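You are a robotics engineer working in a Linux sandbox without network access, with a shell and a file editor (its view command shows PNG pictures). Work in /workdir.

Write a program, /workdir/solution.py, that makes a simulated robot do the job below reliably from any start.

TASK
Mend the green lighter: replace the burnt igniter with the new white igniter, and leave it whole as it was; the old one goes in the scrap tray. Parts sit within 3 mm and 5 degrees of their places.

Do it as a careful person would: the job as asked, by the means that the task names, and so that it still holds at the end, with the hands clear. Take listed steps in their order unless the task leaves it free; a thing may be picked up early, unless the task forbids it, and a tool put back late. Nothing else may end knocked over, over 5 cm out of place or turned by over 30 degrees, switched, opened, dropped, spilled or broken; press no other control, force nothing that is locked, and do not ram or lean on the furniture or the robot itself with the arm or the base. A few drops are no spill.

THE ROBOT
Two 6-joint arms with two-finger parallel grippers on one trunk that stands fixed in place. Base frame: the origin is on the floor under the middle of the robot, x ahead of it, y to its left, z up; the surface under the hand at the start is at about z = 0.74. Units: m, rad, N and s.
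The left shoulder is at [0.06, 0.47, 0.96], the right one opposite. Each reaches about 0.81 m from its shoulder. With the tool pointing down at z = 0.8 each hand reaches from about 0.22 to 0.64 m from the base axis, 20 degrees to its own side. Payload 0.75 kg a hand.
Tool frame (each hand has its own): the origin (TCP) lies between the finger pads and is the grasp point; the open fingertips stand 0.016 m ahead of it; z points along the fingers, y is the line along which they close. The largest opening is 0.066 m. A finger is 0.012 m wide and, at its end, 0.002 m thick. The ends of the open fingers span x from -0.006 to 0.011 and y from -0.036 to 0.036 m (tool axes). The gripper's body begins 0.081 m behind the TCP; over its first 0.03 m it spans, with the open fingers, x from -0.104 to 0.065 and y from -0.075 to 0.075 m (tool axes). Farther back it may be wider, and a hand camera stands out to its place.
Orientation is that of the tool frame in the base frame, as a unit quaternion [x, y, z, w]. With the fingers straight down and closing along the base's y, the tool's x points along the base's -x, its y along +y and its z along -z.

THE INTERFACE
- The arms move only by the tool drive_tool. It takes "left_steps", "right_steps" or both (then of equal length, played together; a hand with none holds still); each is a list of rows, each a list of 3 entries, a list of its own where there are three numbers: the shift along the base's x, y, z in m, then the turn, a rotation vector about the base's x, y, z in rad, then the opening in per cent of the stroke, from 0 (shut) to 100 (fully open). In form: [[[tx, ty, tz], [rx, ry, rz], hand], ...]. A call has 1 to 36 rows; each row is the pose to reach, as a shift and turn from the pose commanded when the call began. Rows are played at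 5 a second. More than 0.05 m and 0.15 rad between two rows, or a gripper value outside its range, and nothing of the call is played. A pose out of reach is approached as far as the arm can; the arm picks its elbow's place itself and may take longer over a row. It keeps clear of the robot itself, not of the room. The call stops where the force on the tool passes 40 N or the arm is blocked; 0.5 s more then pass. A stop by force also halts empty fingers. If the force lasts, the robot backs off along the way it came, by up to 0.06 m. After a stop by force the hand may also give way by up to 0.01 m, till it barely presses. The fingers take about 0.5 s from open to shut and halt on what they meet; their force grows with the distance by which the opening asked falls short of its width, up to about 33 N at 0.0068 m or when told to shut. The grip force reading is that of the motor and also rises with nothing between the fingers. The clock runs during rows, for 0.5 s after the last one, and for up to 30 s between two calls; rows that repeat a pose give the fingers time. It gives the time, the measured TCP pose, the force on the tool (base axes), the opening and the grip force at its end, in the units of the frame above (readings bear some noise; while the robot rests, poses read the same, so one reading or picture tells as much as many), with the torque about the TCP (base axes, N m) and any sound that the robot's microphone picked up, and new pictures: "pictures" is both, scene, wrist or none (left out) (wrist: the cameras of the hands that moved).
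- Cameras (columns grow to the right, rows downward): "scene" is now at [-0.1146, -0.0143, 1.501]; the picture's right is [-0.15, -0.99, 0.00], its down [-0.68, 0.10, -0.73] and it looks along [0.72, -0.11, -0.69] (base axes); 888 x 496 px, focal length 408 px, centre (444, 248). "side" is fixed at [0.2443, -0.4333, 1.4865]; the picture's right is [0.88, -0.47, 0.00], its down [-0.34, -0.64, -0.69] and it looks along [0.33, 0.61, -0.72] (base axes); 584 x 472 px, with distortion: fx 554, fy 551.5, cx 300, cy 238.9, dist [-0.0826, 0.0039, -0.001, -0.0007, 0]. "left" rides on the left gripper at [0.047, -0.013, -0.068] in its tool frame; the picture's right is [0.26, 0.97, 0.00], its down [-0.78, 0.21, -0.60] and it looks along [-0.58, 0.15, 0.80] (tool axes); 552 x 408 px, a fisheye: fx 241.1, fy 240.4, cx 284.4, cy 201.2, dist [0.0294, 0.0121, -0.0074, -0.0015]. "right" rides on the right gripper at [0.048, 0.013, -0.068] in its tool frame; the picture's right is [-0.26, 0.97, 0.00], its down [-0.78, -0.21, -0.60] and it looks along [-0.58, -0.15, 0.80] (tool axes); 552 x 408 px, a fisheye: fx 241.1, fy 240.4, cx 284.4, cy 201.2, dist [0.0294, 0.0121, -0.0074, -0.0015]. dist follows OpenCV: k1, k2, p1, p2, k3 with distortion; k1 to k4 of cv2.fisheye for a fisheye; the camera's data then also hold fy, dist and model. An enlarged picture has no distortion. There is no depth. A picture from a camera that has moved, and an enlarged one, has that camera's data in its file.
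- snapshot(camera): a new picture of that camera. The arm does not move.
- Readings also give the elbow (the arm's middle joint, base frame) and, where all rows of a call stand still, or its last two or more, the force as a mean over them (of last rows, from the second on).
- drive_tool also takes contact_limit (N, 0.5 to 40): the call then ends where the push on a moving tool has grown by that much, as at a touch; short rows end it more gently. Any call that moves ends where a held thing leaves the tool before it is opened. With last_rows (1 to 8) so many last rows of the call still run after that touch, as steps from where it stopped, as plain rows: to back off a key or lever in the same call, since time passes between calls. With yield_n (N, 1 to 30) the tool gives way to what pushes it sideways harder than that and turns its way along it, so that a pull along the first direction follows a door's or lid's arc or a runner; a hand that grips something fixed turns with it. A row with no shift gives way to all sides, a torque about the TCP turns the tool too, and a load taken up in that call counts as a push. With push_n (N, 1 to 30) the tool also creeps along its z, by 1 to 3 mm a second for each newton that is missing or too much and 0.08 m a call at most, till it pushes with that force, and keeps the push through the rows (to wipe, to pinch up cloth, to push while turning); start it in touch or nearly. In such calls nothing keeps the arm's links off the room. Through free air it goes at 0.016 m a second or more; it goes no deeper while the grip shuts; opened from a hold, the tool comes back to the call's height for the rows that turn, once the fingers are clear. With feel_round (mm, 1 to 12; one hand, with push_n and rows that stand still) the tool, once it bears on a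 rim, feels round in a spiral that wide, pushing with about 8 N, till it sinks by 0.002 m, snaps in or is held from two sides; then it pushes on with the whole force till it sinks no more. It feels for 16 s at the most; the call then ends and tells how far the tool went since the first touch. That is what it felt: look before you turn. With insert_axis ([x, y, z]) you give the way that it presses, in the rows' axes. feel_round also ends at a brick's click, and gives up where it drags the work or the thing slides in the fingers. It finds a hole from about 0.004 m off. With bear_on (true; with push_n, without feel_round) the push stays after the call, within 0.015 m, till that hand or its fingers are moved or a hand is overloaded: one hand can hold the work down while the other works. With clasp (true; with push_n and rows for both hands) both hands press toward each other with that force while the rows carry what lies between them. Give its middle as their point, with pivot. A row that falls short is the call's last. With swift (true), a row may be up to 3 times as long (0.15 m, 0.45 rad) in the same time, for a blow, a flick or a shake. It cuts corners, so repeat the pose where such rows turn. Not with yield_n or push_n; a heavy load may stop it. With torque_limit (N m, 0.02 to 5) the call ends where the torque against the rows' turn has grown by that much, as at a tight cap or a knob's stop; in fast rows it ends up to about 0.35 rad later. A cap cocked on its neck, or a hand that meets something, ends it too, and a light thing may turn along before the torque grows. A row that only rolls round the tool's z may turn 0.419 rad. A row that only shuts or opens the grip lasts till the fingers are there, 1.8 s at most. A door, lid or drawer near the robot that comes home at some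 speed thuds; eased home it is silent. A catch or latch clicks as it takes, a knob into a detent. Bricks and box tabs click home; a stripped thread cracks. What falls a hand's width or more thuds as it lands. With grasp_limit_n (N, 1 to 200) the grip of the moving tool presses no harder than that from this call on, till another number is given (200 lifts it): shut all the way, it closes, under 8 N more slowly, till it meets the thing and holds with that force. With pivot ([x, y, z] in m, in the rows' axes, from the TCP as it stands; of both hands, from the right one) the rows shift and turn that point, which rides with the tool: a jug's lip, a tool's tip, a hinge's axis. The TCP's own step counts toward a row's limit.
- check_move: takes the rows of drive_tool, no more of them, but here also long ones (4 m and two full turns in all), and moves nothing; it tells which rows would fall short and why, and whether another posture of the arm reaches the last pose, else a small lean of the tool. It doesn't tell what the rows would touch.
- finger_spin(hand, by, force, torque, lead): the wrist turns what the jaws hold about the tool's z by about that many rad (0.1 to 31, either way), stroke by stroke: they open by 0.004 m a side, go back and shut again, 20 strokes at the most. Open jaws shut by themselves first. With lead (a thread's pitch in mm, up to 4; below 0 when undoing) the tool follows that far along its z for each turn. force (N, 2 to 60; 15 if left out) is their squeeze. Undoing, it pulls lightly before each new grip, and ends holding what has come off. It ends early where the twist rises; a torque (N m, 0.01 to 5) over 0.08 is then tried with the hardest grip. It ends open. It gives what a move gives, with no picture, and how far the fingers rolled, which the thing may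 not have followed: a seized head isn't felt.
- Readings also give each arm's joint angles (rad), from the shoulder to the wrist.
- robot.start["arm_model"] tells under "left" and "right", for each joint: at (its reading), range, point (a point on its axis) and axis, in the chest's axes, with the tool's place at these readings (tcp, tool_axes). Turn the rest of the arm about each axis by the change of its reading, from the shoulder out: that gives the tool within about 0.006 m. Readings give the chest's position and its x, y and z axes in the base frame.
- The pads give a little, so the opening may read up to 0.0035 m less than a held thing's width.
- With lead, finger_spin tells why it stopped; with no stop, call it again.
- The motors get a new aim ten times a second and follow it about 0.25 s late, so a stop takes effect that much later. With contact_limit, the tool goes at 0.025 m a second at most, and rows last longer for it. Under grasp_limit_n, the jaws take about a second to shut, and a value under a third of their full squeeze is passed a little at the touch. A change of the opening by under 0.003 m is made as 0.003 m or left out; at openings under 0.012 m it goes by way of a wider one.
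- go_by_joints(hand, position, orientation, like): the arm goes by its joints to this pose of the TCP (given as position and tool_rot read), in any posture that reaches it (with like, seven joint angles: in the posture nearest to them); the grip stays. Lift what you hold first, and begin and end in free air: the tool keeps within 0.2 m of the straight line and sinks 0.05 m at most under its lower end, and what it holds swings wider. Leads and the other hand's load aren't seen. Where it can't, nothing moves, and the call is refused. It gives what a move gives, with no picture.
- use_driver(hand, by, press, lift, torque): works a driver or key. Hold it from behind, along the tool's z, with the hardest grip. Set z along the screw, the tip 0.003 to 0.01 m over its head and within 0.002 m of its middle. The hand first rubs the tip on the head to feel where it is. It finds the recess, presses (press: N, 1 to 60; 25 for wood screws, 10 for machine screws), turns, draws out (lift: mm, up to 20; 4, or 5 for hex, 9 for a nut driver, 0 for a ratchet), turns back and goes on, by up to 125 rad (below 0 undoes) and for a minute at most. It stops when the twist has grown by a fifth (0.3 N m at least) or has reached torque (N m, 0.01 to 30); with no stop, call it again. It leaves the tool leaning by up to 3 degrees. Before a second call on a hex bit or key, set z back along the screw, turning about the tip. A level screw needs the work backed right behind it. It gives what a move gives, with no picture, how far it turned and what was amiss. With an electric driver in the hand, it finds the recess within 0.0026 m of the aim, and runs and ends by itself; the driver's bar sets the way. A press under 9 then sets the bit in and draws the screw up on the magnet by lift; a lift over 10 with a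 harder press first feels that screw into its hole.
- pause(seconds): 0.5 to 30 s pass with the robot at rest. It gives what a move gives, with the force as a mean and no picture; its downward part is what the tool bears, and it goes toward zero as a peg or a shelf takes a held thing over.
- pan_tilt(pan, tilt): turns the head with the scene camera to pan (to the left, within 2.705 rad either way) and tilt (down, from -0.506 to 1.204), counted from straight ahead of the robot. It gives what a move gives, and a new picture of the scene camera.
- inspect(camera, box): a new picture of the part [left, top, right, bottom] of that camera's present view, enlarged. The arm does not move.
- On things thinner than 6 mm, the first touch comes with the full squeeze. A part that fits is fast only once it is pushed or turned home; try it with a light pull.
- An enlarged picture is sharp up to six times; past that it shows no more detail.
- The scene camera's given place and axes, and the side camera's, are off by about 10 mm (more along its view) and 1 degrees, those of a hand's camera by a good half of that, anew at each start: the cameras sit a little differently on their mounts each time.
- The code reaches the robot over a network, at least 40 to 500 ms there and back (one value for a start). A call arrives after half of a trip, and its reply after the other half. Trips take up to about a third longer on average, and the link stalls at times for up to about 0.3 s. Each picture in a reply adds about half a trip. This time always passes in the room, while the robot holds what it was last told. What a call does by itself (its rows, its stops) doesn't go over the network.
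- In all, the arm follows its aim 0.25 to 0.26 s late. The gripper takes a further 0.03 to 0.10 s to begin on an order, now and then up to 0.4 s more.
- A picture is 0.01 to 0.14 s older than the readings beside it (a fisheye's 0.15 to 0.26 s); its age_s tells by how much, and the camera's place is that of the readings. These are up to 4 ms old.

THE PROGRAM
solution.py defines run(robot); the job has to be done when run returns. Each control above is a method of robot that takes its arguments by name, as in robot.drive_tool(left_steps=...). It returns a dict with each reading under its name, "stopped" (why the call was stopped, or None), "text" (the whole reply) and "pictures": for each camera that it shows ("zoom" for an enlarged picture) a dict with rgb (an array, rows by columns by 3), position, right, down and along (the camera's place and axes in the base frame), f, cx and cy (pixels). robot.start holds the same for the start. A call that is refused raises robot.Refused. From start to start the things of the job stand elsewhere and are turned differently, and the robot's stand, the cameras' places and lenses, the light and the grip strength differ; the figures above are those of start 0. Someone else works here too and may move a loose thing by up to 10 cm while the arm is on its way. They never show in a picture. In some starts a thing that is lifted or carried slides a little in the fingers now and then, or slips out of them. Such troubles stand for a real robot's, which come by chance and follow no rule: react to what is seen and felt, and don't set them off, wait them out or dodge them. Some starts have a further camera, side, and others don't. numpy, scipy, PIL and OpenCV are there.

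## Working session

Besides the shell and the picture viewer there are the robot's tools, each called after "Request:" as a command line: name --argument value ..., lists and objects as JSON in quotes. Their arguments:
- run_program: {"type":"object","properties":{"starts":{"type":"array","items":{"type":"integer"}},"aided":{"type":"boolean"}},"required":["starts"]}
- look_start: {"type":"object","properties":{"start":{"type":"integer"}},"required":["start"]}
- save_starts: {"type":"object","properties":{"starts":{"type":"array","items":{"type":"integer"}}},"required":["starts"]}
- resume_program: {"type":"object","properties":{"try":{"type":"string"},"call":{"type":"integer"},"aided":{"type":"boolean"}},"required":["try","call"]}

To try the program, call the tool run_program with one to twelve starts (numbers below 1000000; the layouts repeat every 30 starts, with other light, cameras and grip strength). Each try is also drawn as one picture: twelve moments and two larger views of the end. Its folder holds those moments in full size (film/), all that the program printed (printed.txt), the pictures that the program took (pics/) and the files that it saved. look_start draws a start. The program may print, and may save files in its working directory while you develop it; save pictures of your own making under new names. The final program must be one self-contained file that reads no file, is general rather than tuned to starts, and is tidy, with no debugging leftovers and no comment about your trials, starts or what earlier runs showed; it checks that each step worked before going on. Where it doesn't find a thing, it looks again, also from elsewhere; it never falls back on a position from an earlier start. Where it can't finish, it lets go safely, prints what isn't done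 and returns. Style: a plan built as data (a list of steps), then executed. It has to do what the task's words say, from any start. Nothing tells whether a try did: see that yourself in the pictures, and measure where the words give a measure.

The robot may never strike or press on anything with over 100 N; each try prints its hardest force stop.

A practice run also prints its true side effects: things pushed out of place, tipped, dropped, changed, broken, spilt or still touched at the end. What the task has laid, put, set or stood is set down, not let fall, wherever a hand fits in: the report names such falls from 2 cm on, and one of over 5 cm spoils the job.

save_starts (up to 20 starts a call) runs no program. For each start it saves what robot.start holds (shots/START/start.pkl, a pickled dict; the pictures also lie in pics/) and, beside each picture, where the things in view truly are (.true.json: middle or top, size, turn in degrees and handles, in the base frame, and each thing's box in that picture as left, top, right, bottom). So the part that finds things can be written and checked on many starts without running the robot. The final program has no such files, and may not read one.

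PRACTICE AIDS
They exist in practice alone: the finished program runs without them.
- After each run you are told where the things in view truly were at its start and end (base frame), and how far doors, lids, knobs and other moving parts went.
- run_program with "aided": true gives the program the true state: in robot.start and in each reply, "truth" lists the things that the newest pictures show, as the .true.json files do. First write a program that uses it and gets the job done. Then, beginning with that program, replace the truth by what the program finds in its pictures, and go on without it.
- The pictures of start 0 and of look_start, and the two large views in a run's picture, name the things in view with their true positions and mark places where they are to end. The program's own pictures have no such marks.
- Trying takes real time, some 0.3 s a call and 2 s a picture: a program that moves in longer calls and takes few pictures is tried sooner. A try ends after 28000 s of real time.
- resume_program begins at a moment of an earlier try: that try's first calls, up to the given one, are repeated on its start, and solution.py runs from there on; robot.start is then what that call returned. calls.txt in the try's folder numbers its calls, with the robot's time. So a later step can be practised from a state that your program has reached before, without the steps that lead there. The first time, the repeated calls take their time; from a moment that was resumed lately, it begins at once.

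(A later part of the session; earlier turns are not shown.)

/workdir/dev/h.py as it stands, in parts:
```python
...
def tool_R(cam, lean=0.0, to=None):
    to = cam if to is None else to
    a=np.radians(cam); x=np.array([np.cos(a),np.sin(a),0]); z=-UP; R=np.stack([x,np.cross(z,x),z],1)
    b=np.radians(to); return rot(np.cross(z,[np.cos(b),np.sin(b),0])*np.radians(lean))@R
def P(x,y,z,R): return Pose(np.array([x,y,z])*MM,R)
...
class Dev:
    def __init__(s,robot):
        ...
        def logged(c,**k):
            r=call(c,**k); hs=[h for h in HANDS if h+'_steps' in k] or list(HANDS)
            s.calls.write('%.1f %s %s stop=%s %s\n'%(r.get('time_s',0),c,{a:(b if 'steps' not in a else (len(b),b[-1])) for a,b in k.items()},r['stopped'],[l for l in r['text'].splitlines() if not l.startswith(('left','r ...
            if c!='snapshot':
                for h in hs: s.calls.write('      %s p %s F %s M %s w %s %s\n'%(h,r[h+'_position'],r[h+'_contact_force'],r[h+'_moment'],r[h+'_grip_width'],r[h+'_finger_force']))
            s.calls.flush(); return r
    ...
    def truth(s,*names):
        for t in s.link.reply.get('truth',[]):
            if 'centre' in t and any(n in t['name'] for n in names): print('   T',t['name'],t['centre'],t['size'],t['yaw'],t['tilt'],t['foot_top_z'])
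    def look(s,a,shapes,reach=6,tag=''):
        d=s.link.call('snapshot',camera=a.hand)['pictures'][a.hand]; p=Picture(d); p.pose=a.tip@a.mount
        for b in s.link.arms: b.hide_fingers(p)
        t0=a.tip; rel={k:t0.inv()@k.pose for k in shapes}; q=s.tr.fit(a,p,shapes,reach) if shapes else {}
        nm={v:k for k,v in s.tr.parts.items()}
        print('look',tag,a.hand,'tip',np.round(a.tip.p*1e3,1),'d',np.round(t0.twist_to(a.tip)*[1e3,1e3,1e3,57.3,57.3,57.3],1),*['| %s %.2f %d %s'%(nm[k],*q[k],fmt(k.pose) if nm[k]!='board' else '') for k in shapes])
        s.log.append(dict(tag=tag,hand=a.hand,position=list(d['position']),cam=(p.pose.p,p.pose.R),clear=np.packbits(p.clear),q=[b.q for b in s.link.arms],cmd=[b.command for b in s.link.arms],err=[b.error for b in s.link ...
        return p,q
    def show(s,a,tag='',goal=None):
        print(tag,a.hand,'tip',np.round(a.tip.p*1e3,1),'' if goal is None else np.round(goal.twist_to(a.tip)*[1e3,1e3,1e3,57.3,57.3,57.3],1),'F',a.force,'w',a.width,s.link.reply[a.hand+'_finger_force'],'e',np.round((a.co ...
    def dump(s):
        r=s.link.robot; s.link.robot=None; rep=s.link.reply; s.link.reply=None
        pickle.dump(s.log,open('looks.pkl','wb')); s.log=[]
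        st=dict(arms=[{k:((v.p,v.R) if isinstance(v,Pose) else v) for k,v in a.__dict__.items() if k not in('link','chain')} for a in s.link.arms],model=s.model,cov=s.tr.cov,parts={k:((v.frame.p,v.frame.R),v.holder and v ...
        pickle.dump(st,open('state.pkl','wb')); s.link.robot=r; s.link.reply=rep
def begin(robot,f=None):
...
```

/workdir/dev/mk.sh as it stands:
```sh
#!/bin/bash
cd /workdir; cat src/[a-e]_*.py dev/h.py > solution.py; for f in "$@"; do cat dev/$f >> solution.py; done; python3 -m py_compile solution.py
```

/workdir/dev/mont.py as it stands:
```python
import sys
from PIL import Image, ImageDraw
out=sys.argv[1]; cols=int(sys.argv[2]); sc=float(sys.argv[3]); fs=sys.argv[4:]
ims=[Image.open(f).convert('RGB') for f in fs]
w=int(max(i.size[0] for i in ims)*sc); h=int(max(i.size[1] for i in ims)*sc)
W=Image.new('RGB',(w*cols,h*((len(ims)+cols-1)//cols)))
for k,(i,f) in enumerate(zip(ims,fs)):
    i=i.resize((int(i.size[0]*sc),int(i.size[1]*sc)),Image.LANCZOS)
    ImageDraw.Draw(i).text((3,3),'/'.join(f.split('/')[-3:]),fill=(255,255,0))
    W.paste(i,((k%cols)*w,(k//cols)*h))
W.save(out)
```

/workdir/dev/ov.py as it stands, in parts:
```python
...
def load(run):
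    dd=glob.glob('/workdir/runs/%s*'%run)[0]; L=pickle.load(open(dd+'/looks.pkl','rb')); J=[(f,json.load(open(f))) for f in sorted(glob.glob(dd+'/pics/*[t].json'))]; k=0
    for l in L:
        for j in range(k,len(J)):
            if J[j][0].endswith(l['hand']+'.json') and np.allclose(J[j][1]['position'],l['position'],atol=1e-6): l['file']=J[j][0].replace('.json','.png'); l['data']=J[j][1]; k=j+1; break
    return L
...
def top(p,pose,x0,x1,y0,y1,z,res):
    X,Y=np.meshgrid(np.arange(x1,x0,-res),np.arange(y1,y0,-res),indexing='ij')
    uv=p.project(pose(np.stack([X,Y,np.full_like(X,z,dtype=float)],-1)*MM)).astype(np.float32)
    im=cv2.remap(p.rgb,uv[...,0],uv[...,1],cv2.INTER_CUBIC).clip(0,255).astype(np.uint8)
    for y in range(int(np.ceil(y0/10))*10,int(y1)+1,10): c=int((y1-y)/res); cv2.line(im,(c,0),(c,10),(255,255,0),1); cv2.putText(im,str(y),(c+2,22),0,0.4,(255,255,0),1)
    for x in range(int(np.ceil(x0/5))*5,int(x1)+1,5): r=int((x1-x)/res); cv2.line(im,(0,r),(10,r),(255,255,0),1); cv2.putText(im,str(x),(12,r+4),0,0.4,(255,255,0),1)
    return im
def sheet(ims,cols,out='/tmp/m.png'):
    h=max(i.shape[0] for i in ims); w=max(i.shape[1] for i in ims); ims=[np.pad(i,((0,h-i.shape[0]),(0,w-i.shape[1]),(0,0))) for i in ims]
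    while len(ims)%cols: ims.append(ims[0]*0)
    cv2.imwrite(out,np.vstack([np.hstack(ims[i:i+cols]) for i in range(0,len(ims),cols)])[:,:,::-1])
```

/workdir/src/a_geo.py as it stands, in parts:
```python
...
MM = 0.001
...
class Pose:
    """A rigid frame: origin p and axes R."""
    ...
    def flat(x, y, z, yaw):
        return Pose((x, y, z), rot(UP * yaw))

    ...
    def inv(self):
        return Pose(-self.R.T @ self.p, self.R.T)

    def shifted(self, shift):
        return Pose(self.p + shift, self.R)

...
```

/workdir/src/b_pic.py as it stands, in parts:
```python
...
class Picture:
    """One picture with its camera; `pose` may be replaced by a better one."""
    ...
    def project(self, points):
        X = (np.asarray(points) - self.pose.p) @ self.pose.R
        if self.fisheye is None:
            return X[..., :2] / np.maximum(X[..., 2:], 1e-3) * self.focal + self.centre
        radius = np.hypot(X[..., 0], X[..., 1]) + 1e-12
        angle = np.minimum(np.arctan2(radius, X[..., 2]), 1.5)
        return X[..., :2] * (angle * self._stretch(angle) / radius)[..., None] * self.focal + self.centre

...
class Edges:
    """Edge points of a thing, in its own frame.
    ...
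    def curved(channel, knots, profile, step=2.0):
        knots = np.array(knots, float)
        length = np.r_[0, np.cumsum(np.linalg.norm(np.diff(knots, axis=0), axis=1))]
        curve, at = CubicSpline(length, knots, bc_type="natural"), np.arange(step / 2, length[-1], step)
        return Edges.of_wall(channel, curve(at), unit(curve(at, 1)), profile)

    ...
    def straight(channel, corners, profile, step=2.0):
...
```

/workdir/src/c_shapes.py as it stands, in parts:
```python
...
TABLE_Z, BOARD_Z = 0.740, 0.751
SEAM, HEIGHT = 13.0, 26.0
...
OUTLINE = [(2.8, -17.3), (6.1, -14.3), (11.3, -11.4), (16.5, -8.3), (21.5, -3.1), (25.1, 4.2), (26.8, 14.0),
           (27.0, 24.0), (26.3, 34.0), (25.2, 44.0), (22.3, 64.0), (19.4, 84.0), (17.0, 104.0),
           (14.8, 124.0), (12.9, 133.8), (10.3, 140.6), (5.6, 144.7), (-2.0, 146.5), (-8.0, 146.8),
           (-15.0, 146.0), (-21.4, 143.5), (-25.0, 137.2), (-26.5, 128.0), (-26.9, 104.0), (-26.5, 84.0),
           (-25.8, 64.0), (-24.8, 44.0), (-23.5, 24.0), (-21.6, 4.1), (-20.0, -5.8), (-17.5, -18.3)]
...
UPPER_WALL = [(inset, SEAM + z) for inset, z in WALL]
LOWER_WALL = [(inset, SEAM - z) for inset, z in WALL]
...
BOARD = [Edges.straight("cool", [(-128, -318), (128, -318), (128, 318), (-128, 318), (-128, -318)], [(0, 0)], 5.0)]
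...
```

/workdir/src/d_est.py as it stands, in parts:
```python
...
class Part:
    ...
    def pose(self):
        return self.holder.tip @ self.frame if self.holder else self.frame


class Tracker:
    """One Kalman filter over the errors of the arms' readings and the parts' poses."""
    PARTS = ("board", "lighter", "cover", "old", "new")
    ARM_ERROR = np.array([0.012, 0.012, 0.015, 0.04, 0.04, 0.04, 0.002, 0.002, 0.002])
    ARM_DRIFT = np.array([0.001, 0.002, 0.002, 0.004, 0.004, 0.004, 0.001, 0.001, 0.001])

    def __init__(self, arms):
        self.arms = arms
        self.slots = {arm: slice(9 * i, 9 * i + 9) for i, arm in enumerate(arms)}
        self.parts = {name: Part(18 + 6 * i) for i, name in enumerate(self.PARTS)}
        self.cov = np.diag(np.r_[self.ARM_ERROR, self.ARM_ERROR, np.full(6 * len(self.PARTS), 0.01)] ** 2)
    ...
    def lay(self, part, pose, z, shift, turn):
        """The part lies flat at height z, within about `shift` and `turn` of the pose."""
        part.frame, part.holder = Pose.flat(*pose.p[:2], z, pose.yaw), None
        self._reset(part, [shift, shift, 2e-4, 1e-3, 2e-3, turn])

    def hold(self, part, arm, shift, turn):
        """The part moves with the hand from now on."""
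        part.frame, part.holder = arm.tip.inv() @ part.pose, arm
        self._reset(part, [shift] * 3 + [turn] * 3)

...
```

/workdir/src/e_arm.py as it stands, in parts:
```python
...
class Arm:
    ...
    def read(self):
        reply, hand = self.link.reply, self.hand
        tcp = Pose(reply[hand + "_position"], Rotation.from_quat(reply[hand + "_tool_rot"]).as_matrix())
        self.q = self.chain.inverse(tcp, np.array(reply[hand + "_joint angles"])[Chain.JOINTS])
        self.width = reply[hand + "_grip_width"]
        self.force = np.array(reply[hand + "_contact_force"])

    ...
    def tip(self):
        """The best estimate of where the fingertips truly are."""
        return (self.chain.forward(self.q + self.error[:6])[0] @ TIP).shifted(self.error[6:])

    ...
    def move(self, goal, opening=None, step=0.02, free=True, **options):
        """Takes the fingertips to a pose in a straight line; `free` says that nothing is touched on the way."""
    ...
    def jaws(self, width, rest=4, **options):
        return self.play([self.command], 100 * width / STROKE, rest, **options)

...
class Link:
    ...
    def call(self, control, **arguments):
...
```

Request:
resume_program --try "015_start0" --call 57 --aided true

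```text
start 0: the program ran to its end; ended at 96 s after 33 calls; force stops 0; side effects: gl shell was pushed out of place; gl shell is still touched; gl cover is still touched; picture: runs/023_start0/film.png
truly, at the start (base frame, m): white igniter middle [0.485, 0.285, 0.757], turned -90.0 degrees; red trigger middle [0.574, 0.172, 0.764], turned -90.0 degrees; green case cover middle [0.572, 0.202, 0.771], turned -90.0 degrees; nose collar middle [0.565, 0.116, 0.764], turned 88.0 degrees; scrap tray top [0.485, -0.135, 0.755], turned -90.0 degrees; scrap tray middle [0.485, -0.135, 0.762], turned -90.0 degrees; green lighter middle [0.572, 0.146, 0.76], turned -90.0 degrees; gas lighter board middle [0.555, 0.12, 0.745], turned -90.0 degrees
truly, at the end (base frame, m): gas tank middle [0.36, 0.063, 0.756], turned -92.0 degrees; white igniter middle [0.485, 0.285, 0.757], turned -90.0 degrees; red trigger middle [0.366, -0.02, 0.755], turned -92.0 degrees; green case cover middle [0.37, 0.002, 0.786], turned -92.0 degrees; nose collar middle [0.35, -0.166, 0.752], turned 93.0 degrees; burnt igniter middle [0.371, 0.018, 0.758], turned -92.0 degrees; scrap tray top [0.485, -0.135, 0.755], turned -90.0 degrees; green lighter middle [0.362, -0.045, 0.75], turned -92.0 degrees; scrap tray middle [0.485, -0.135, 0.762], turned -90.0 degrees; gas lighter board middle [0.555, 0.12, 0.745], turned -90.0 degrees
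look  right tip [350.1 -90.2 780.3] d [-0.  -0.3 -0.1 -0.  -0.   0. ] | lighter 0.86 49 [359.6 -42.9 740. ] [-0.   0.  -1.4]
   T nose collar [0.354, -0.169, 0.752] [0.024, 0.024, 0.026] 1.0 90 [0.74, 0.764]
   T green lighter [0.361, -0.046, 0.749] [0.294, 0.054, 0.018] -90.0 0 [0.74, 0.758]
   T gas lighter board [0.555, 0.12, 0.745] [0.64, 0.26, 0.011] -90.0 0 [0.74, 0.751]
   T gas lighter leaflet [0.807, 0.122, 0.873] [0.42, 0.193, 0.265] -88.0 0 [0.74, 1.005]
grip right tip [352.  -87.3 745.7]  F [ 0.2 -1.6  6.2] w 0.0097 33.5 e [ -8.  31. -15.  81.   5. -90.]  []
press right tip [351.6 -86.8 744.1]  F [-3.7 -6.9 24.9] w 0.0097 33.2 e [ -8.  76. -15.  65.   7. -78.]  []
look  left tip [361.2 -20.7 777.5] d [-0.5  0.1 -2.1  0.1  0.  -0. ] | lighter 0.89 164 [360.6 -41.3 740.1] [ 0.   0.  -1.6]
   T green lighter [0.361, -0.046, 0.75] [0.294, 0.054, 0.018] -92.0 2 [0.735, 0.764]
   T gas lighter board [0.555, 0.12, 0.745] [0.64, 0.26, 0.011] -90.0 0 [0.74, 0.751]
grip left tip [364.2 -19.6 757.6]  F [-0.4  2.1  8.3] w 0.05 33.1 e [ -9.   6.  -6.  48. -16. -47.]  []
pull 1 left tip [364.5 -19.4 758. ]  F [ 3.4 -3.5 -8.5] w 0.05 32.9 e [ -8. -42.  -8.  43. -14. -39.]  []
       R [352.3 -86.7 744. ] [-3.6 -6.4 26. ]
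pull 2 left tip [364.6 -19.3 758. ]  F [  3.1  -6.  -14. ] w 0.05 32.9 e [ -9. -50.  -8.  50. -14. -44.]  []
       R [352.3 -86.4 744. ] [-3.1 -6.  25.9]
pull 3 left tip [364.6 -19.2 758.1]  F [  5.7  -6.7 -15.5] w 0.05 32.5 e [-10. -59.  -8.  54. -13. -48.]  []
       R [352.3 -86.3 744. ] [-2.9 -5.5 25.3]
pull 4 left tip [368.2 -24.4 776.2]  F [-0.6  1.1 -4.6] w 0.05 32.6 e [ -9. -37.  -7.  47. -15. -44.]  ['heard: pop']
       R [352.4 -86.3 743.9] [-1.9 -4.5 23.8]
pull 5 left tip [370.3 -26.9 782.7]  F [ 2.8 -3.9 -5.2] w 0.05 33.0 e [-10. -36.  -6.  49.  -9. -48.]  []
       R [352.5 -86.2 743.7] [-3.3 -5.6 24.6]
look  left tip [370.3 -26.9 782.7] d [0. 0. 0. 0. 0. 0.]
look  right tip [352.5 -86.2 743.7] d [0. 0. 0. 0. 0. 0.]
   T red trigger [0.366, -0.02, 0.755] [0.047, 0.031, 0.015] -92.0 2 [0.747, 0.763]
   T green case cover [0.369, 0.003, 0.786] [0.182, 0.054, 0.013] -92.0 2 [0.778, 0.794]
   T green lighter [0.362, -0.045, 0.75] [0.294, 0.054, 0.018] -92.0 2 [0.735, 0.764]
```

```bash
cd /workdir; tail -1 runs/023_start0/calls.txt; cat >> src/c_shapes.py <<'EOF'
COVER = [Edges.curved("green", OUTLINE, UPPER_WALL)]
SHELL = [Edges.curved("green", OUTLINE, LOWER_WALL)]
EOF
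cat > dev/f6.py <<'EOF'
def descend(a,g,zs):
    for z in zs: a.move(g(z))
def zoom(d,a,X,half):
    p=Picture(d.link.call('snapshot',camera=a.hand)['pictures'][a.hand]); p.pose=a.tip@a.mount; u=p.project(X)
    d.link.call('inspect',camera=a.hand,box=[int(u[0]-half),int(u[1]-half),int(u[0]+half),int(u[1]+half)])
def run(robot):
    d=begin(robot,'023_start0'); L,R,tr=d.L,d.R,d.tr
    RL=tool_R(-90,24); RR=tool_R(90,24)
    d.cover.frame=L.tip@P(1.8,22,17,RL).inv(); tr.hold(d.cover,L,0.002,0.04); d.look(L,{d.cover:COVER},8)
    L.move(L.tip.shifted([0,0.02,0.03])); d.look(L,{d.cover:COVER})
    R.move(R.tip.shifted([0,0,0.003])); R.jaws(0.04); R.move(R.tip.shifted([0,-0.02,0.06]),opening=100)
    W=Pose.flat(0.36,0.19,TABLE_Z-SEAM*MM,0); at=lambda z:W.shifted([0,0,z*MM])@d.cover.frame.inv()
    descend(L,at,(60,20,8,2,-1)); d.look(L,{d.cover:COVER}); d.truth('green case'); L.jaws(0.066); L.move(L.tip.shifted([0,0,0.05])); tr.lay(d.cover,d.cover.pose,TABLE_Z-SEAM*MM,0.002,0.02); d.look(L,{d.cover:COVER,d.board:BOARD},8)
    tr.lay(d.lighter,d.lighter.pose,TABLE_Z,0.005,0.03); S={d.lighter:SHELL,d.board:BOARD}
    g=lambda x,y,z,Rm:d.lighter.pose@P(x,y,z,Rm)
    R.move(R.tip.shifted([0,-0.08,0.05]))
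    L.move(g(0,70,70,RL)); d.look(L,S,16); d.truth('green l','burnt','trigger','tank')
    for x,y,z,Rm in ((0,70,40,RL),(0,40,40,RL),(0,100,40,RL),(0,130,40,RL),(35,70,40,RL),(-35,70,40,RL),(0,30,40,tool_R(-90,5))):
        L.move(g(x,y,z,Rm)); d.look(L,S,8)
        zoom(d,L,d.lighter.pose(np.array([8,60,10])*MM),70)
    L.move(g(0,200,120,RL))
    for x,y,z,Rm in ((0,40,70,RR),(5,60,40,RR),(5,90,40,RR)):
        R.move(g(x,y,z,Rm)); d.look(R,S,8)
        zoom(d,R,d.lighter.pose(np.array([8,60,10])*MM),70)
    d.dump()
EOF
sed -i "s/if 'centre' in t and any/if 'centre' in t and 'gas lighter' not in t['name'] and any/" dev/h.py; dev/mk.sh f6.py
```

```text
90 96.1 s snapshot
```

Request:
resume_program --try "023_start0" --call 90 --aided true

```text
start 0: the program crashed; ended at 121 s after 22 calls; force stops 0; side effects: gl shell was pushed out of place; picture: runs/024_start0/film.png
truly, at the start (base frame, m): white igniter middle [0.485, 0.285, 0.757], turned -90.0 degrees; red trigger middle [0.574, 0.172, 0.764], turned -90.0 degrees; green case cover middle [0.572, 0.202, 0.771], turned -90.0 degrees; nose collar middle [0.565, 0.116, 0.764], turned 88.0 degrees; scrap tray top [0.485, -0.135, 0.755], turned -90.0 degrees; scrap tray middle [0.485, -0.135, 0.762], turned -90.0 degrees; green lighter middle [0.572, 0.146, 0.76], turned -90.0 degrees; gas lighter board middle [0.555, 0.12, 0.745], turned -90.0 degrees
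truly, at the end (base frame, m): gas tank middle [0.359, 0.064, 0.752], turned -92.0 degrees; white igniter middle [0.485, 0.285, 0.757], turned -90.0 degrees; red trigger middle [0.364, -0.019, 0.753], turned -92.0 degrees; green case cover middle [0.359, 0.246, 0.746], turned -91.0 degrees; nose collar middle [0.35, -0.166, 0.752], turned 2.0 degrees; burnt igniter middle [0.37, 0.019, 0.755], turned -92.0 degrees; scrap tray top [0.485, -0.135, 0.755], turned -90.0 degrees; green lighter middle [0.361, -0.044, 0.749], turned -92.0 degrees; scrap tray middle [0.485, -0.135, 0.762], turned -90.0 degrees; gas lighter board middle [0.555, 0.12, 0.745], turned -90.0 degrees; gas lighter leaflet middle [0.807, 0.122, 0.873], turned -88.0 degrees
look  left tip [370.4 -26.8 782.9] d [0. 0. 0. 0. 0. 0.] | cover 1.00 166 [368.4 -52.5 764.4] [ 0.2 -1.4 -1.9]
look  left tip [372.6  -9.3 816.2] d [0. 0. 0. 0. 0. 0.] | cover 0.99 166 [370.7 -35.3 797.8] [-0.3 -1.7 -2. ]
look  left tip [358.7 217.8 742.9] d [0. 0. 0. 0. 0. 0.] | cover 0.99 166 [356.8 191.9 724.3] [ 0.2  0.3 -0.5]
   T green case cover [0.358, 0.246, 0.747] [0.182, 0.054, 0.013] -90.0 0 [0.74, 0.753]
look  left tip [359.9 216.3 799.2] d [ 0.6 -0.7  2.2 -0.2  0.  -0.1] | cover 0.99 183 [357.8 190.5 727. ] [-0.  -0.  -0.6] | board 1.00 58 
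look  left tip [358.6  31.8 799.5] d [ 0.   0.  -0.  -0.1  0.   0.1] | lighter 0.99 183 [360.3 -44.  740. ] [ 0.   0.  -2.4] | board 1.00 63 
   T gas tank [0.359, 0.064, 0.752] [0.063, 0.025, 0.018] -92.0 0 [0.743, 0.761]
   T red trigger [0.364, -0.019, 0.753] [0.047, 0.031, 0.015] -92.0 0 [0.746, 0.761]
   T burnt igniter [0.37, 0.019, 0.755] [0.041, 0.012, 0.012] -92.0 0 [0.749, 0.761]
   T green lighter [0.361, -0.044, 0.749] [0.294, 0.054, 0.018] -92.0 0 [0.74, 0.758]
look  left tip [362.4  27.  778.4] d [-0.3 -0.2  0.1 -0.  -0.1 -0.1] | lighter 0.99 183 [360.4 -44.1 740. ] [ 0.   0.  -2.4] | board 1.00 53 
Traceback (most recent call last):
  File "solution.py", line 585, in run
    zoom(d,L,d.lighter.pose(np.array([8,60,10])*MM),70)
    ~~~~^^^^^^^^^^^^^^^^^^^^^^^^^^^^^^^^^^^^^^^^^^^^^^^
  File "solution.py", line 570, in zoom
    d.link.call('inspect',camera=a.hand,box=[int(u[0]-half),int(u[1]-half),int(u[0]+half),int(u[1]+half)])
    ~~~~~~~~~~~^^^^^^^^^^^^^^^^^^^^^^^^^^^^^^^^^^^^^^^^^^^^^^^^^^^^^^^^^^^^^^^^^^^^^^^^^^^^^^^^^^^^^^^^^^^
  File "solution.py", line 534, in logged
    for h in hs: s.calls.write('      %s p %s F %s M %s w %s %s\n'%(h,r[h+'_position'],r[h+'_contact_force'],r[h+'_moment'],r[h+'_grip_width'],r[h+'_finger_force']))
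                                                                      ~^^^^^^^^^^^^^^^
KeyError: 'left_position'
```

```bash
cd /workdir; sed -i "s/if c!='snapshot':/if c not in('snapshot','inspect','check_move'):/" dev/h.py; dev/mk.sh f6.py
```

```text
(no output)
```

Request:
resume_program --try "023_start0" --call 90 --aided true

```text
start 0: the program crashed; ended at 126 s after 34 calls; force stops 0; side effects: gl shell was pushed out of place; picture: runs/025_start0/film.png
truly, at the start (base frame, m): white igniter middle [0.485, 0.285, 0.757], turned -90.0 degrees; red trigger middle [0.574, 0.172, 0.764], turned -90.0 degrees; green case cover middle [0.572, 0.202, 0.771], turned -90.0 degrees; nose collar middle [0.565, 0.116, 0.764], turned 88.0 degrees; scrap tray top [0.485, -0.135, 0.755], turned -90.0 degrees; scrap tray middle [0.485, -0.135, 0.762], turned -90.0 degrees; green lighter middle [0.572, 0.146, 0.76], turned -90.0 degrees; gas lighter board middle [0.555, 0.12, 0.745], turned -90.0 degrees
truly, at the end (base frame, m): gas tank middle [0.359, 0.062, 0.752], turned -92.0 degrees; white igniter middle [0.485, 0.285, 0.757], turned -90.0 degrees; red trigger middle [0.364, -0.021, 0.753], turned -92.0 degrees; green case cover middle [0.361, 0.246, 0.746], turned -90.0 degrees; nose collar middle [0.35, -0.165, 0.752], turned 2.0 degrees; burnt igniter middle [0.369, 0.017, 0.755], turned -92.0 degrees; scrap tray top [0.485, -0.135, 0.755], turned -90.0 degrees; green lighter middle [0.36, -0.046, 0.749], turned -92.0 degrees; scrap tray middle [0.485, -0.135, 0.762], turned -90.0 degrees; gas lighter board middle [0.555, 0.12, 0.745], turned -90.0 degrees; gas lighter leaflet middle [0.807, 0.122, 0.873], turned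 -88.0 degrees
1.7 -2. ]
look  left tip [362.1 217.2 743.6] d [0. 0. 0. 0. 0. 0.] | cover 0.99 166 [360.6 191.2 725. ] [ 0.  -0.2  0.2]
   T green case cover [0.361, 0.246, 0.747] [0.182, 0.054, 0.013] -90.0 1 [0.74, 0.754]
look  left tip [365.4 213.9 801.4] d [ 1.  -1.2  2.3 -0.2 -0.  -0.1] | cover 0.99 183 [361.5 190.  727. ] [-0.  -0.  -0.1] | board 1.00 63 
look  left tip [359.3  31.7 799.7] d [-0.5  0.6 -0.2  0.   0.  -0.1] | lighter 0.99 183 [360.3 -46.  740. ] [ 0.   0.  -2.5] | board 1.00 62 
   T gas tank [0.359, 0.062, 0.752] [0.063, 0.025, 0.018] -92.0 0 [0.743, 0.761]
   T red trigger [0.364, -0.021, 0.753] [0.047, 0.031, 0.015] -92.0 0 [0.746, 0.761]
   T burnt igniter [0.369, 0.017, 0.755] [0.041, 0.012, 0.012] -92.0 0 [0.749, 0.761]
   T green lighter [0.36, -0.046, 0.749] [0.294, 0.054, 0.018] -92.0 0 [0.74, 0.758]
look  left tip [362.3  24.6 778.5] d [ 0.3 -0.2  0.3 -0.1 -0.   0. ] | lighter 0.99 183 [360.2 -46.2 740. ] [ 0.   0.  -2.5] | board 1.00 51 
look  left tip [362.2  -5.2 778.2] d [ 0.1  0.1 -0.2 -0.  -0.1 -0.1] | lighter 0.99 183 [360.3 -46.4 740. ] [ 0.   0.  -2.5] | board 1.00 51 
look  left tip [367.1  51.2 784.2] d [-0.2 -0.4  0.1 -0.1  0.   0. ] | lighter 1.00 168 [360.2 -46.3 740. ] [ 0.   0.  -2.6] | board 1.00 56 
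look  left tip [367.8  82.2 783.6] d [-0.1 -0.1  0.1 -0.   0.  -0. ] | lighter 1.00 136 [360.2 -46.3 740. ] [ 0.   0.  -2.6] | board 1.00 56 
Traceback (most recent call last):
  File "solution.py", line 585, in run
    zoom(d,L,d.lighter.pose(np.array([8,60,10])*MM),70)
    ~~~~^^^^^^^^^^^^^^^^^^^^^^^^^^^^^^^^^^^^^^^^^^^^^^^
  File "solution.py", line 570, in zoom
    d.link.call('inspect',camera=a.hand,box=[int(u[0]-half),int(u[1]-half),int(u[0]+half),int(u[1]+half)])
    ~~~~~~~~~~~^^^^^^^^^^^^^^^^^^^^^^^^^^^^^^^^^^^^^^^^^^^^^^^^^^^^^^^^^^^^^^^^^^^^^^^^^^^^^^^^^^^^^^^^^^^
  File "solution.py", line 531, in logged
    r=call(c,**k); hs=[h for h in HANDS if h+'_steps' in k] or list(HANDS)
  File "solution.py", line 507, in call
    reply = getattr(self.robot, control)(**arguments)
Refused: -20 is not a number from 0 to 408
```

```bash
cd /workdir; python3 dev/mont.py /tmp/m2.png 4 0.85 $(ls runs/025_start0/pics/*zoom.png | sed -n '1,7p;9p')
```

```text
(no output)
```

View /tmp/m2.png

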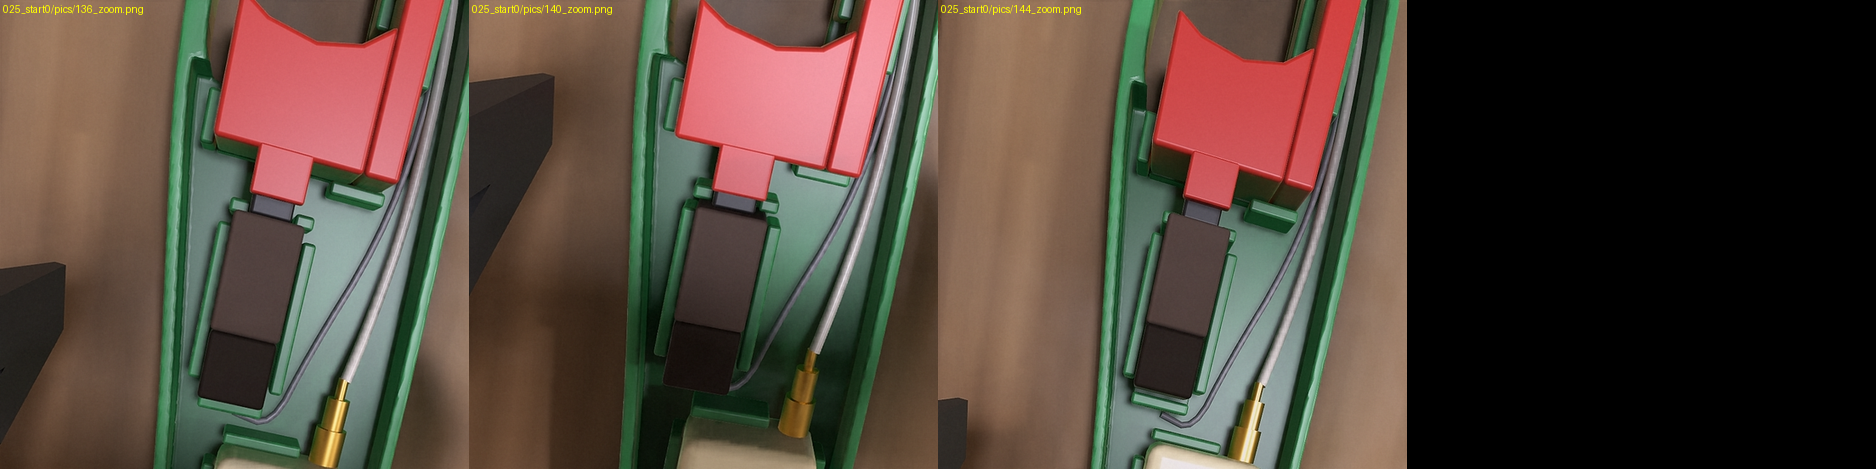

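```bash
cd /workdir; python3 - <<'EOF'
s=open('dev/f6.py').read()
i=s.index('def zoom'); j=s.index('def run')
s=s[:i]+s[j:]
s=s.replace("zoom(d,L,","d.zoom(L,").replace("zoom(d,R,","d.zoom(R,")
open('dev/f6.py','w').write(s)
s=open('dev/h.py').read()
s=s.replace("    def show(s,a","""    def zoom(s,a,X,half):
        p=s.last; u=np.clip(p.project(X),half,np.array([552,408])-half)
        z=s.link.call('inspect',camera=a.hand,box=[int(u[0]-half),int(u[1]-half),int(u[0]+half),int(u[1]+half)])['pictures']['zoom']
        s.log[-1]['zoom']=dict(z)
    def show(s,a""").replace("        return p,q\n","        s.last=p; return p,q\n")
open('dev/h.py','w').write(s)
EOF
cat >> dev/ov.py <<'EOF'
def zpic(l):
    p0=Picture(dict(l['data'],rgb=np.zeros((8,8,3)))); z=Picture(l['zoom']); z.pose=Pose(*l['cam'])@p0.pose.inv()@z.pose; return z
EOF
dev/mk.sh f6.py
```

```text
(no output)
```

Request:
resume_program --try "023_start0" --call 90 --aided true

```text
start 0: the program ran to its end; ended at 141 s after 49 calls; force stops 0; side effects: gl shell was pushed out of place; picture: runs/026_start0/film.png
truly, at the start (base frame, m): white igniter middle [0.485, 0.285, 0.757], turned -90.0 degrees; red trigger middle [0.574, 0.172, 0.764], turned -90.0 degrees; green case cover middle [0.572, 0.202, 0.771], turned -90.0 degrees; nose collar middle [0.565, 0.116, 0.764], turned 88.0 degrees; scrap tray top [0.485, -0.135, 0.755], turned -90.0 degrees; scrap tray middle [0.485, -0.135, 0.762], turned -90.0 degrees; green lighter middle [0.572, 0.146, 0.76], turned -90.0 degrees; gas lighter board middle [0.555, 0.12, 0.745], turned -90.0 degrees
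truly, at the end (base frame, m): gas tank middle [0.358, 0.063, 0.752], turned -92.0 degrees; white igniter middle [0.485, 0.285, 0.757], turned -90.0 degrees; red trigger middle [0.364, -0.02, 0.753], turned -92.0 degrees; green case cover middle [0.362, 0.244, 0.746], turned -90.0 degrees; nose collar middle [0.35, -0.165, 0.752], turned 2.0 degrees; burnt igniter middle [0.369, 0.018, 0.755], turned -92.0 degrees; scrap tray top [0.485, -0.135, 0.755], turned -90.0 degrees; green lighter middle [0.36, -0.045, 0.749], turned -92.0 degrees; scrap tray middle [0.485, -0.135, 0.762], turned -90.0 degrees; gas lighter board middle [0.555, 0.12, 0.745], turned -90.0 degrees; gas lighter leaflet middle [0.807, 0.122, 0.873], turned -88.0 degrees
look  left tip [370.3 -26.9 782.7] d [0. 0. 0. 0. 0. 0.] | cover 1.00 166 [368.3 -52.7 764.1] [ 0.2 -1.5 -1.9]
look  left tip [372.5  -9.  816.1] d [0. 0. 0. 0. 0. 0.] | cover 0.99 166 [370.5 -35.1 797.7] [-0.4 -1.7 -2. ]
look  left tip [363.3 215.7 744.6] d [0. 0. 0. 0. 0. 0.] | cover 0.99 166 [361.9 189.6 726.1] [-0.3 -0.2  0.3]
   T green case cover [0.363, 0.244, 0.748] [0.182, 0.054, 0.013] -90.0 1 [0.74, 0.756]
look  left tip [366.8 216.1 801.7] d [ 1.2 -0.4  2.3 -0.2 -0.  -0.1] | cover 0.99 183 [362.3 189.3 727. ] [-0.  -0.  -0.2] | board 1.00 63 
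look  left tip [358.2  32.1 798.8] d [-0.3  0.1  0.  -0.1  0.   0.1] | lighter 0.99 183 [360.1 -44.5 740. ] [ 0.   0.  -2.2] | board 1.00 62 
   T gas tank [0.358, 0.063, 0.752] [0.063, 0.025, 0.018] -92.0 0 [0.743, 0.761]
   T red trigger [0.364, -0.02, 0.753] [0.047, 0.031, 0.015] -92.0 0 [0.746, 0.761]
   T burnt igniter [0.369, 0.018, 0.755] [0.041, 0.012, 0.012] -92.0 0 [0.749, 0.761]
   T green lighter [0.36, -0.045, 0.749] [0.294, 0.054, 0.018] -92.0 0 [0.74, 0.758]
look  left tip [361.2  26.9 777.3] d [ 0.1 -0.1 -0.1 -0.  -0.1 -0. ] | lighter 0.99 183 [360.2 -44.5 740. ] [ 0.   0.  -2.2] | board 1.00 50 
look  left tip [361.7  -4.1 779.3] d [-0.2 -0.2 -0.  -0.1 -0.1 -0.1] | lighter 0.99 183 [360.2 -44.9 740. ] [ 0.   0.  -2.2] | board 1.00 52 
look  left tip [365.6  52.1 784.1] d [ 0.1 -0.3  0.1 -0.1 -0.   0.1] | lighter 1.00 168 [360.1 -45.  740. ] [ 0.   0.  -2.3] | board 1.00 57 
look  left tip [366.2  83.8 782.9] d [-0.  -0.1  0.  -0.  -0.  -0.1] | lighter 1.00 135 [360.1 -44.9 740. ] [ 0.   0.  -2.3] | board 1.00 55 
look  left tip [395.4  26.8 774.5] d [-0.1  0.3  0.   0.   0.   0.1] | lighter 0.69 111 [360.1 -44.9 740. ] [ 0.   0.  -2.3] | board 1.00 63 
look  left tip [329.4  24.8 783.5] d [ 0.4  0.2 -0.3  0.1 -0.  -0.1] | lighter 0.99 162 [360.1 -44.9 740.1] [ 0.   0.  -2.2] | board 1.00 42 
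look  left tip [356.3 -14.2 772.8] d [ 0.1  0.1  0.2  0.  -0.1  0. ] | lighter 0.92 170 [360.1 -44.8 740.1] [ 0.   0.  -2.2] | board 1.00 118 
look  right tip [357.4  -8.2 798.6] d [-1.2  1.7  0.5  0.2 -0.   0.1] | lighter 0.99 160 [360.1 -45.6 740.1] [ 0.   0.  -2.3] | board 0.93 27 
look  right tip [365.1  11.3 777.8] d [-0.3  0.2  0.3  0.  -0.   0. ] | lighter 0.99 177 [360.  -45.6 740.1] [ 0.   0.  -2.3] | board 0.89 32 
look  right tip [368.   44.2 778.4] d [ 0.1  0.2 -0.6  0.  -0.  -0. ] | lighter 0.99 183 [360.  -45.6 740.1] [ 0.   0.  -2.3] | board 0.61 38
```

```bash
cd /workdir; python3 - <<'EOF'
exec(open('dev/ov.py').read())
L=[l for l in load('026') if 'zoom' in l]; ims=[]
for i in (0,1,4,5,6,8):
    l=L[i]; g=Pose(*l['parts']['lighter']); c=g.inv()(l['cam'][0])*1e3; print(i,c.round(0))
    im=top(zpic(l),g,-28,30,10,95,21,0.1); cv2.putText(im,str(c.round(0)),(600,570),0,0.6,(255,255,0),1); ims.append(im)
sheet(ims,2)
EOF
```

```text
0 [  9.  62. 140.]
1 [  8.  32. 142.]
4 [ 42.  64. 137.]
5 [-25.  59. 146.]
6 [  6. -12. 127.]
8 [ 20.  58. 140.]
```

View /tmp/m.png

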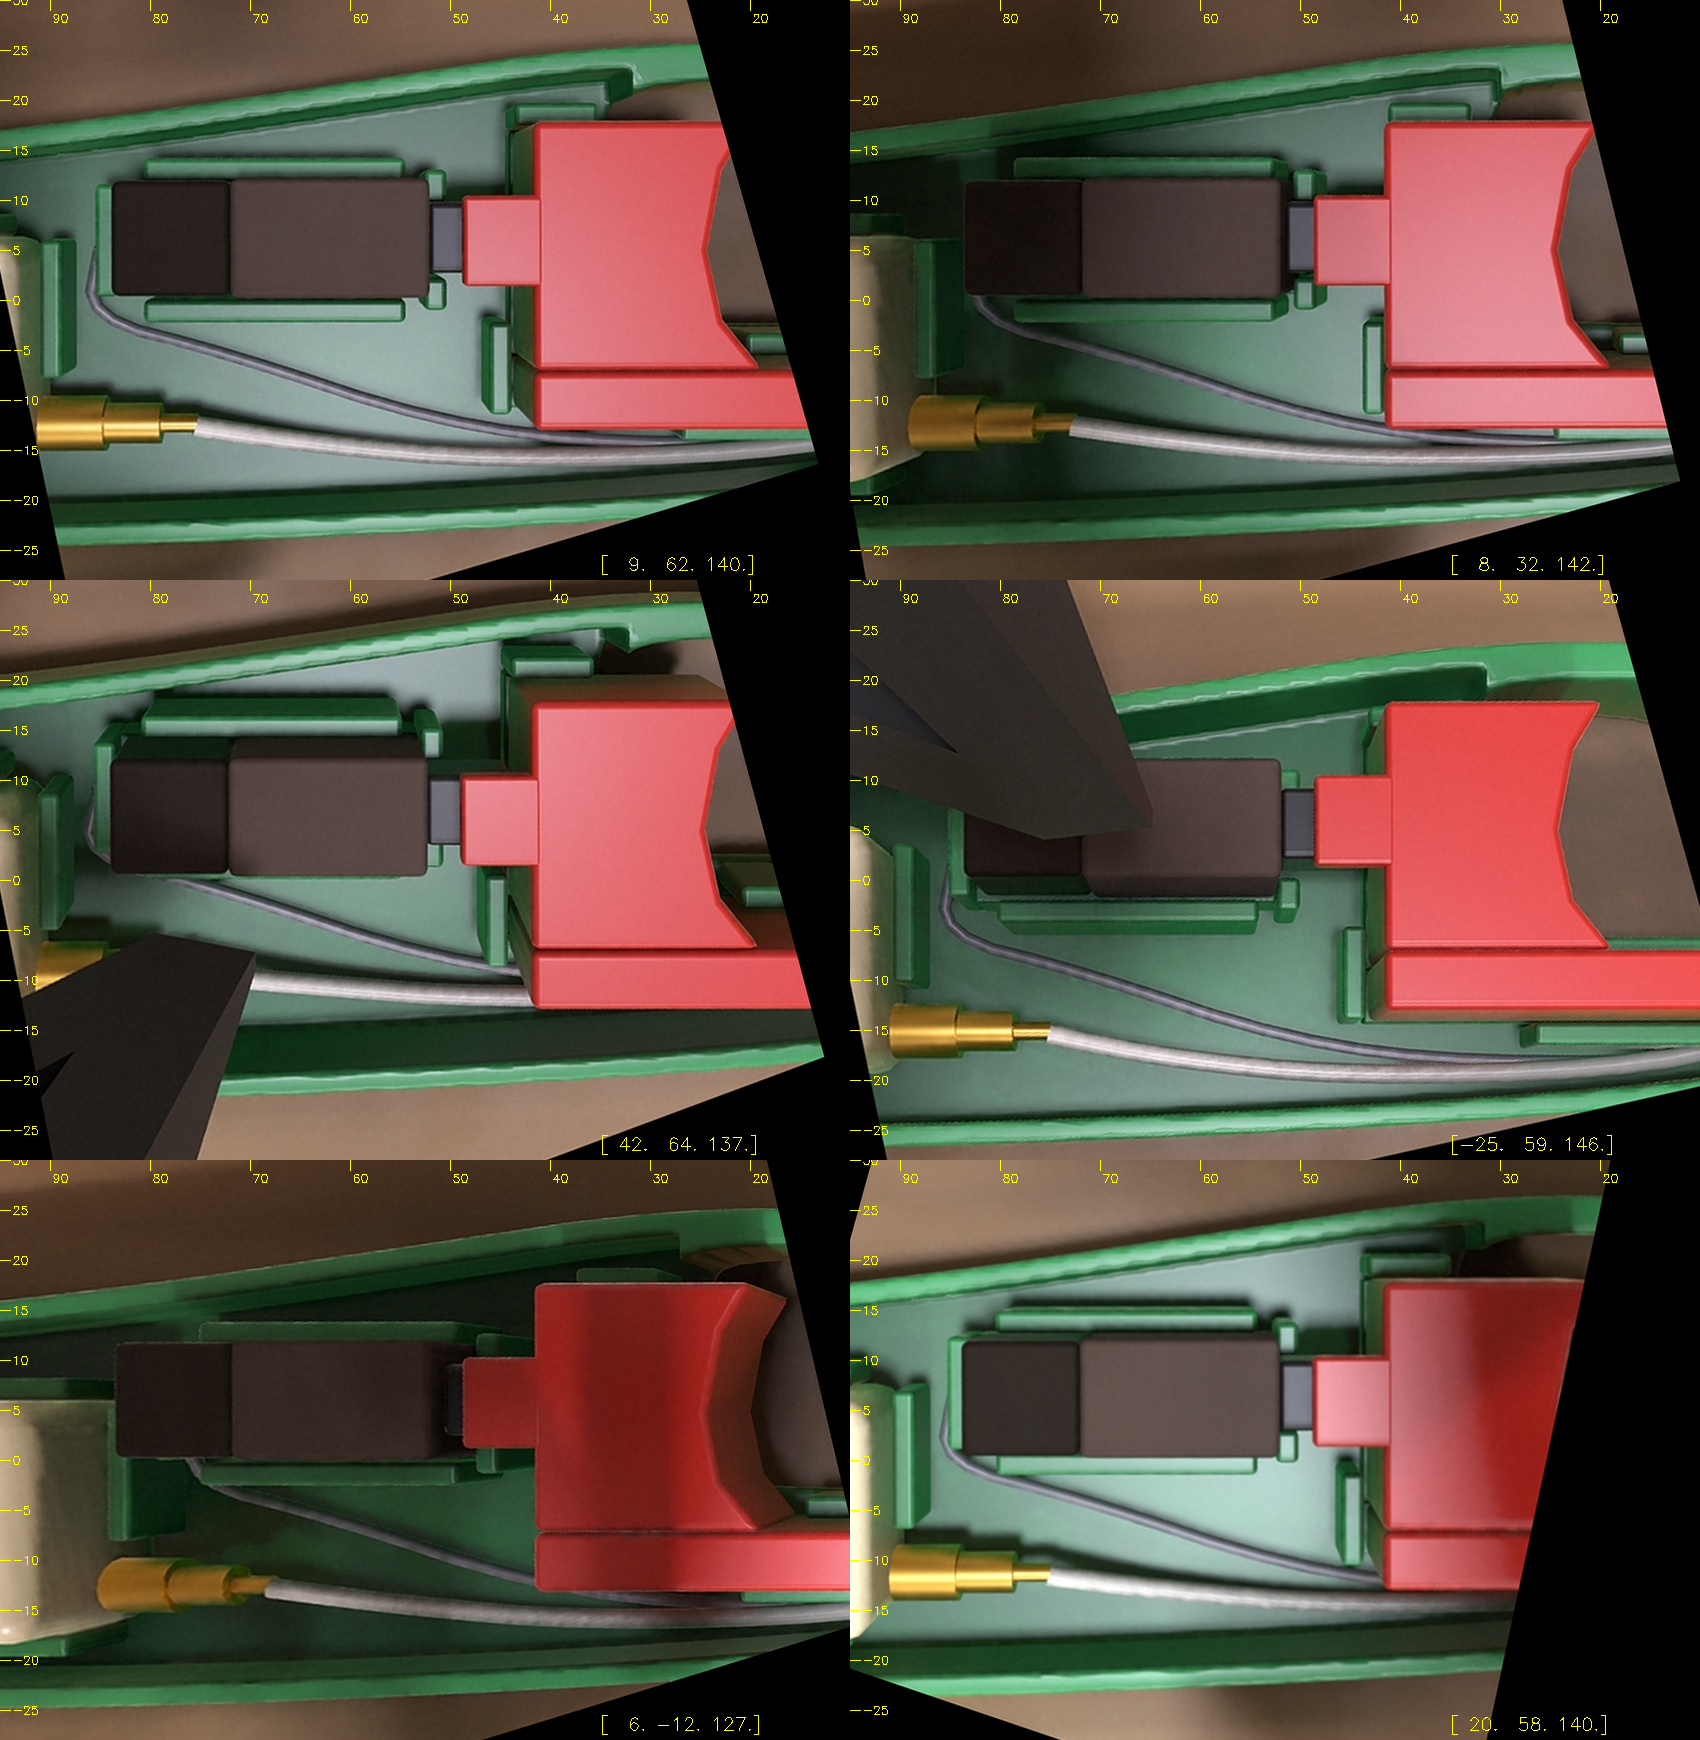

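```bash
cd /workdir; tail -1 runs/026_start0/calls.txt; cat >> src/c_shapes.py <<'EOF'
TRIGGER = [Edges.straight("red", [(1.6, 41.4), (-12.9, 41.4), (-12.9, 1.6), (-7.0, 1.6), (-7.0, 19.3), (-2.0, 22.9),
                                  (5.0, 24.3), (13.0, 22.9), (17.8, 20.2), (17.8, 41.4), (10.4, 41.4)],
                          [(0, 6), (0, 20.6), (0.4, 21)], 1.2),
           Edges.straight("red", [(10.4, 41.4), (10.4, 48.6), (1.6, 48.6), (1.6, 41.4)], [(0, 19), (0, 20.6), (0.4, 21)], 1.2)]
SEAT = Pose(np.array([6.2, 63.2, 9.0]) * MM)
EOF
sed -i 's/PARTS = ("board", "lighter", "cover", "old", "new")/PARTS = ("board", "lighter", "cover", "trigger", "new")/' src/d_est.py
cat > dev/f7.py <<'EOF'
def descend(a,g,zs):
    for z in zs: a.move(g(z))
def run(robot):
    d=begin(robot,'026_start0'); L,R,tr=d.L,d.R,d.tr
    RL=tool_R(-90,24); RR=tool_R(90,24); S={d.lighter:SHELL+TRIGGER}
    g=lambda z:d.lighter.pose@P(2.45,31,z,RR)
    R.move(g(45),opening=62); R.move(g(35)); d.look(R,S); descend(R,g,(24,19,16.5)); d.show(R,'at',g(16.5)); d.look(R,S); R.jaws(0); d.show(R,'grip')
    d.trigger.frame=d.lighter.pose; tr.hold(d.trigger,R,0.001,0.02)
    for z in (20,26,40): R.move(g(z),free=False); d.show(R,'up',g(z))
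    tr.lay(d.lighter,d.lighter.pose,TABLE_Z,0.002,0.02); d.look(R,{d.lighter:SHELL,d.trigger:TRIGGER}); d.truth('green l','trigger','burnt'); d.zoom(R,d.lighter.pose([0,0.035,0.01]),75)
    d.dump()
EOF
dev/mk.sh f7.py
```

```text
139 141.1 s inspect
```

Request:
resume_program --try "026_start0" --call 139 --aided true

```text
start 0: the program ran to its end; ended at 152 s after 13 calls; force stops 0; side effects: gl shell was pushed out of place; gl trigger is still touched; picture: runs/027_start0/film.png
truly, at the start (base frame, m): white igniter middle [0.485, 0.285, 0.757], turned -90.0 degrees; red trigger middle [0.574, 0.172, 0.764], turned -90.0 degrees; green case cover middle [0.572, 0.202, 0.771], turned -90.0 degrees; nose collar middle [0.565, 0.116, 0.764], turned 88.0 degrees; scrap tray top [0.485, -0.135, 0.755], turned -90.0 degrees; scrap tray middle [0.485, -0.135, 0.762], turned -90.0 degrees; green lighter middle [0.572, 0.146, 0.76], turned -90.0 degrees; gas lighter board middle [0.555, 0.12, 0.745], turned -90.0 degrees
truly, at the end (base frame, m): gas tank middle [0.358, 0.064, 0.752], turned -92.0 degrees; white igniter middle [0.485, 0.285, 0.757], turned -90.0 degrees; red trigger middle [0.364, -0.019, 0.777], turned -92.0 degrees; green case cover middle [0.362, 0.244, 0.746], turned -90.0 degrees; nose collar middle [0.35, -0.165, 0.752], turned 2.0 degrees; burnt igniter middle [0.37, 0.019, 0.755], turned -92.0 degrees; scrap tray top [0.485, -0.135, 0.755], turned -90.0 degrees; green lighter middle [0.361, -0.045, 0.749], turned -92.0 degrees; scrap tray middle [0.485, -0.135, 0.762], turned -90.0 degrees; gas lighter board middle [0.555, 0.12, 0.745], turned -90.0 degrees; gas lighter leaflet middle [0.807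, 0.122, 0.873], turned -88.0 degrees
look  right tip [365.6 -16.  775.8] d [ 0.9 -0.5  0.5  0.1  0.1 -0.1] | lighter 0.95 237 [359.9 -45.4 740.1] [ 0.  -0.  -2.3]
at right tip [363.3 -13.7 756.5] [-0.2  0.8 -0.   0.  -0.2  0. ] F [1.8 1.1 2.8] w 0.0407 0.1 e [ -6.  25.  -8.  70. -11. -69.]  []
look  right tip [363.1 -13.8 756.7] d [-0.2 -0.2  0.2  0.   0.2 -0. ] | lighter 0.92 214 [359.9 -45.3 740.1] [ 0.  -0.  -2.3]
grip right tip [362.7 -13.6 756.4]  F [-0.9 -0.6  6.5] w 0.0298 33.2 e [ -7.  24.  -9.  66.  -9. -69.]  []
up right tip [365.1 -13.4 760.6] [ 1.6  1.   0.5  0.2 -0.3 -0.3] F [-0.8 -0.8 -6.3] w 0.0298 32.2 e [-12. -22. -18.  70.  -4. -71.]  []
up right tip [364.6 -13.  766.9] [ 1.   1.4  0.8  0.4 -0.2 -0.1] F [ 4.1  7.3 -5.8] w 0.0298 32.8 e [-12. -22.  -6.  62.  -6. -62.]  []
up right tip [364.5 -13.  780.2] [ 1.   1.5  0.2  0.3 -0.1 -0.4] F [ 5.5  5.8 -5.9] w 0.0298 33.4 e [ -7. -23.  -5.  66.  -3. -71.]  []
look  right tip [364.3 -13.  779.9] d [-0.3 -0.  -0.3 -0.   0.  -0. ] | lighter 0.88 102 [360.9 -45.4 740. ] [ 0.   0.  -2.2] | trigger 0.83 79 [360.5 -44.2 763.8] [-0.2 -0.7 -2.8]
   T red trigger [0.364, -0.019, 0.777] [0.047, 0.031, 0.015] -92.0 0 [0.769, 0.784]
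   T burnt igniter [0.37, 0.019, 0.755] [0.041, 0.012, 0.012] -92.0 0 [0.749, 0.761]
   T green lighter [0.361, -0.045, 0.749] [0.294, 0.054, 0.018] -92.0 0 [0.74, 0.758]
```

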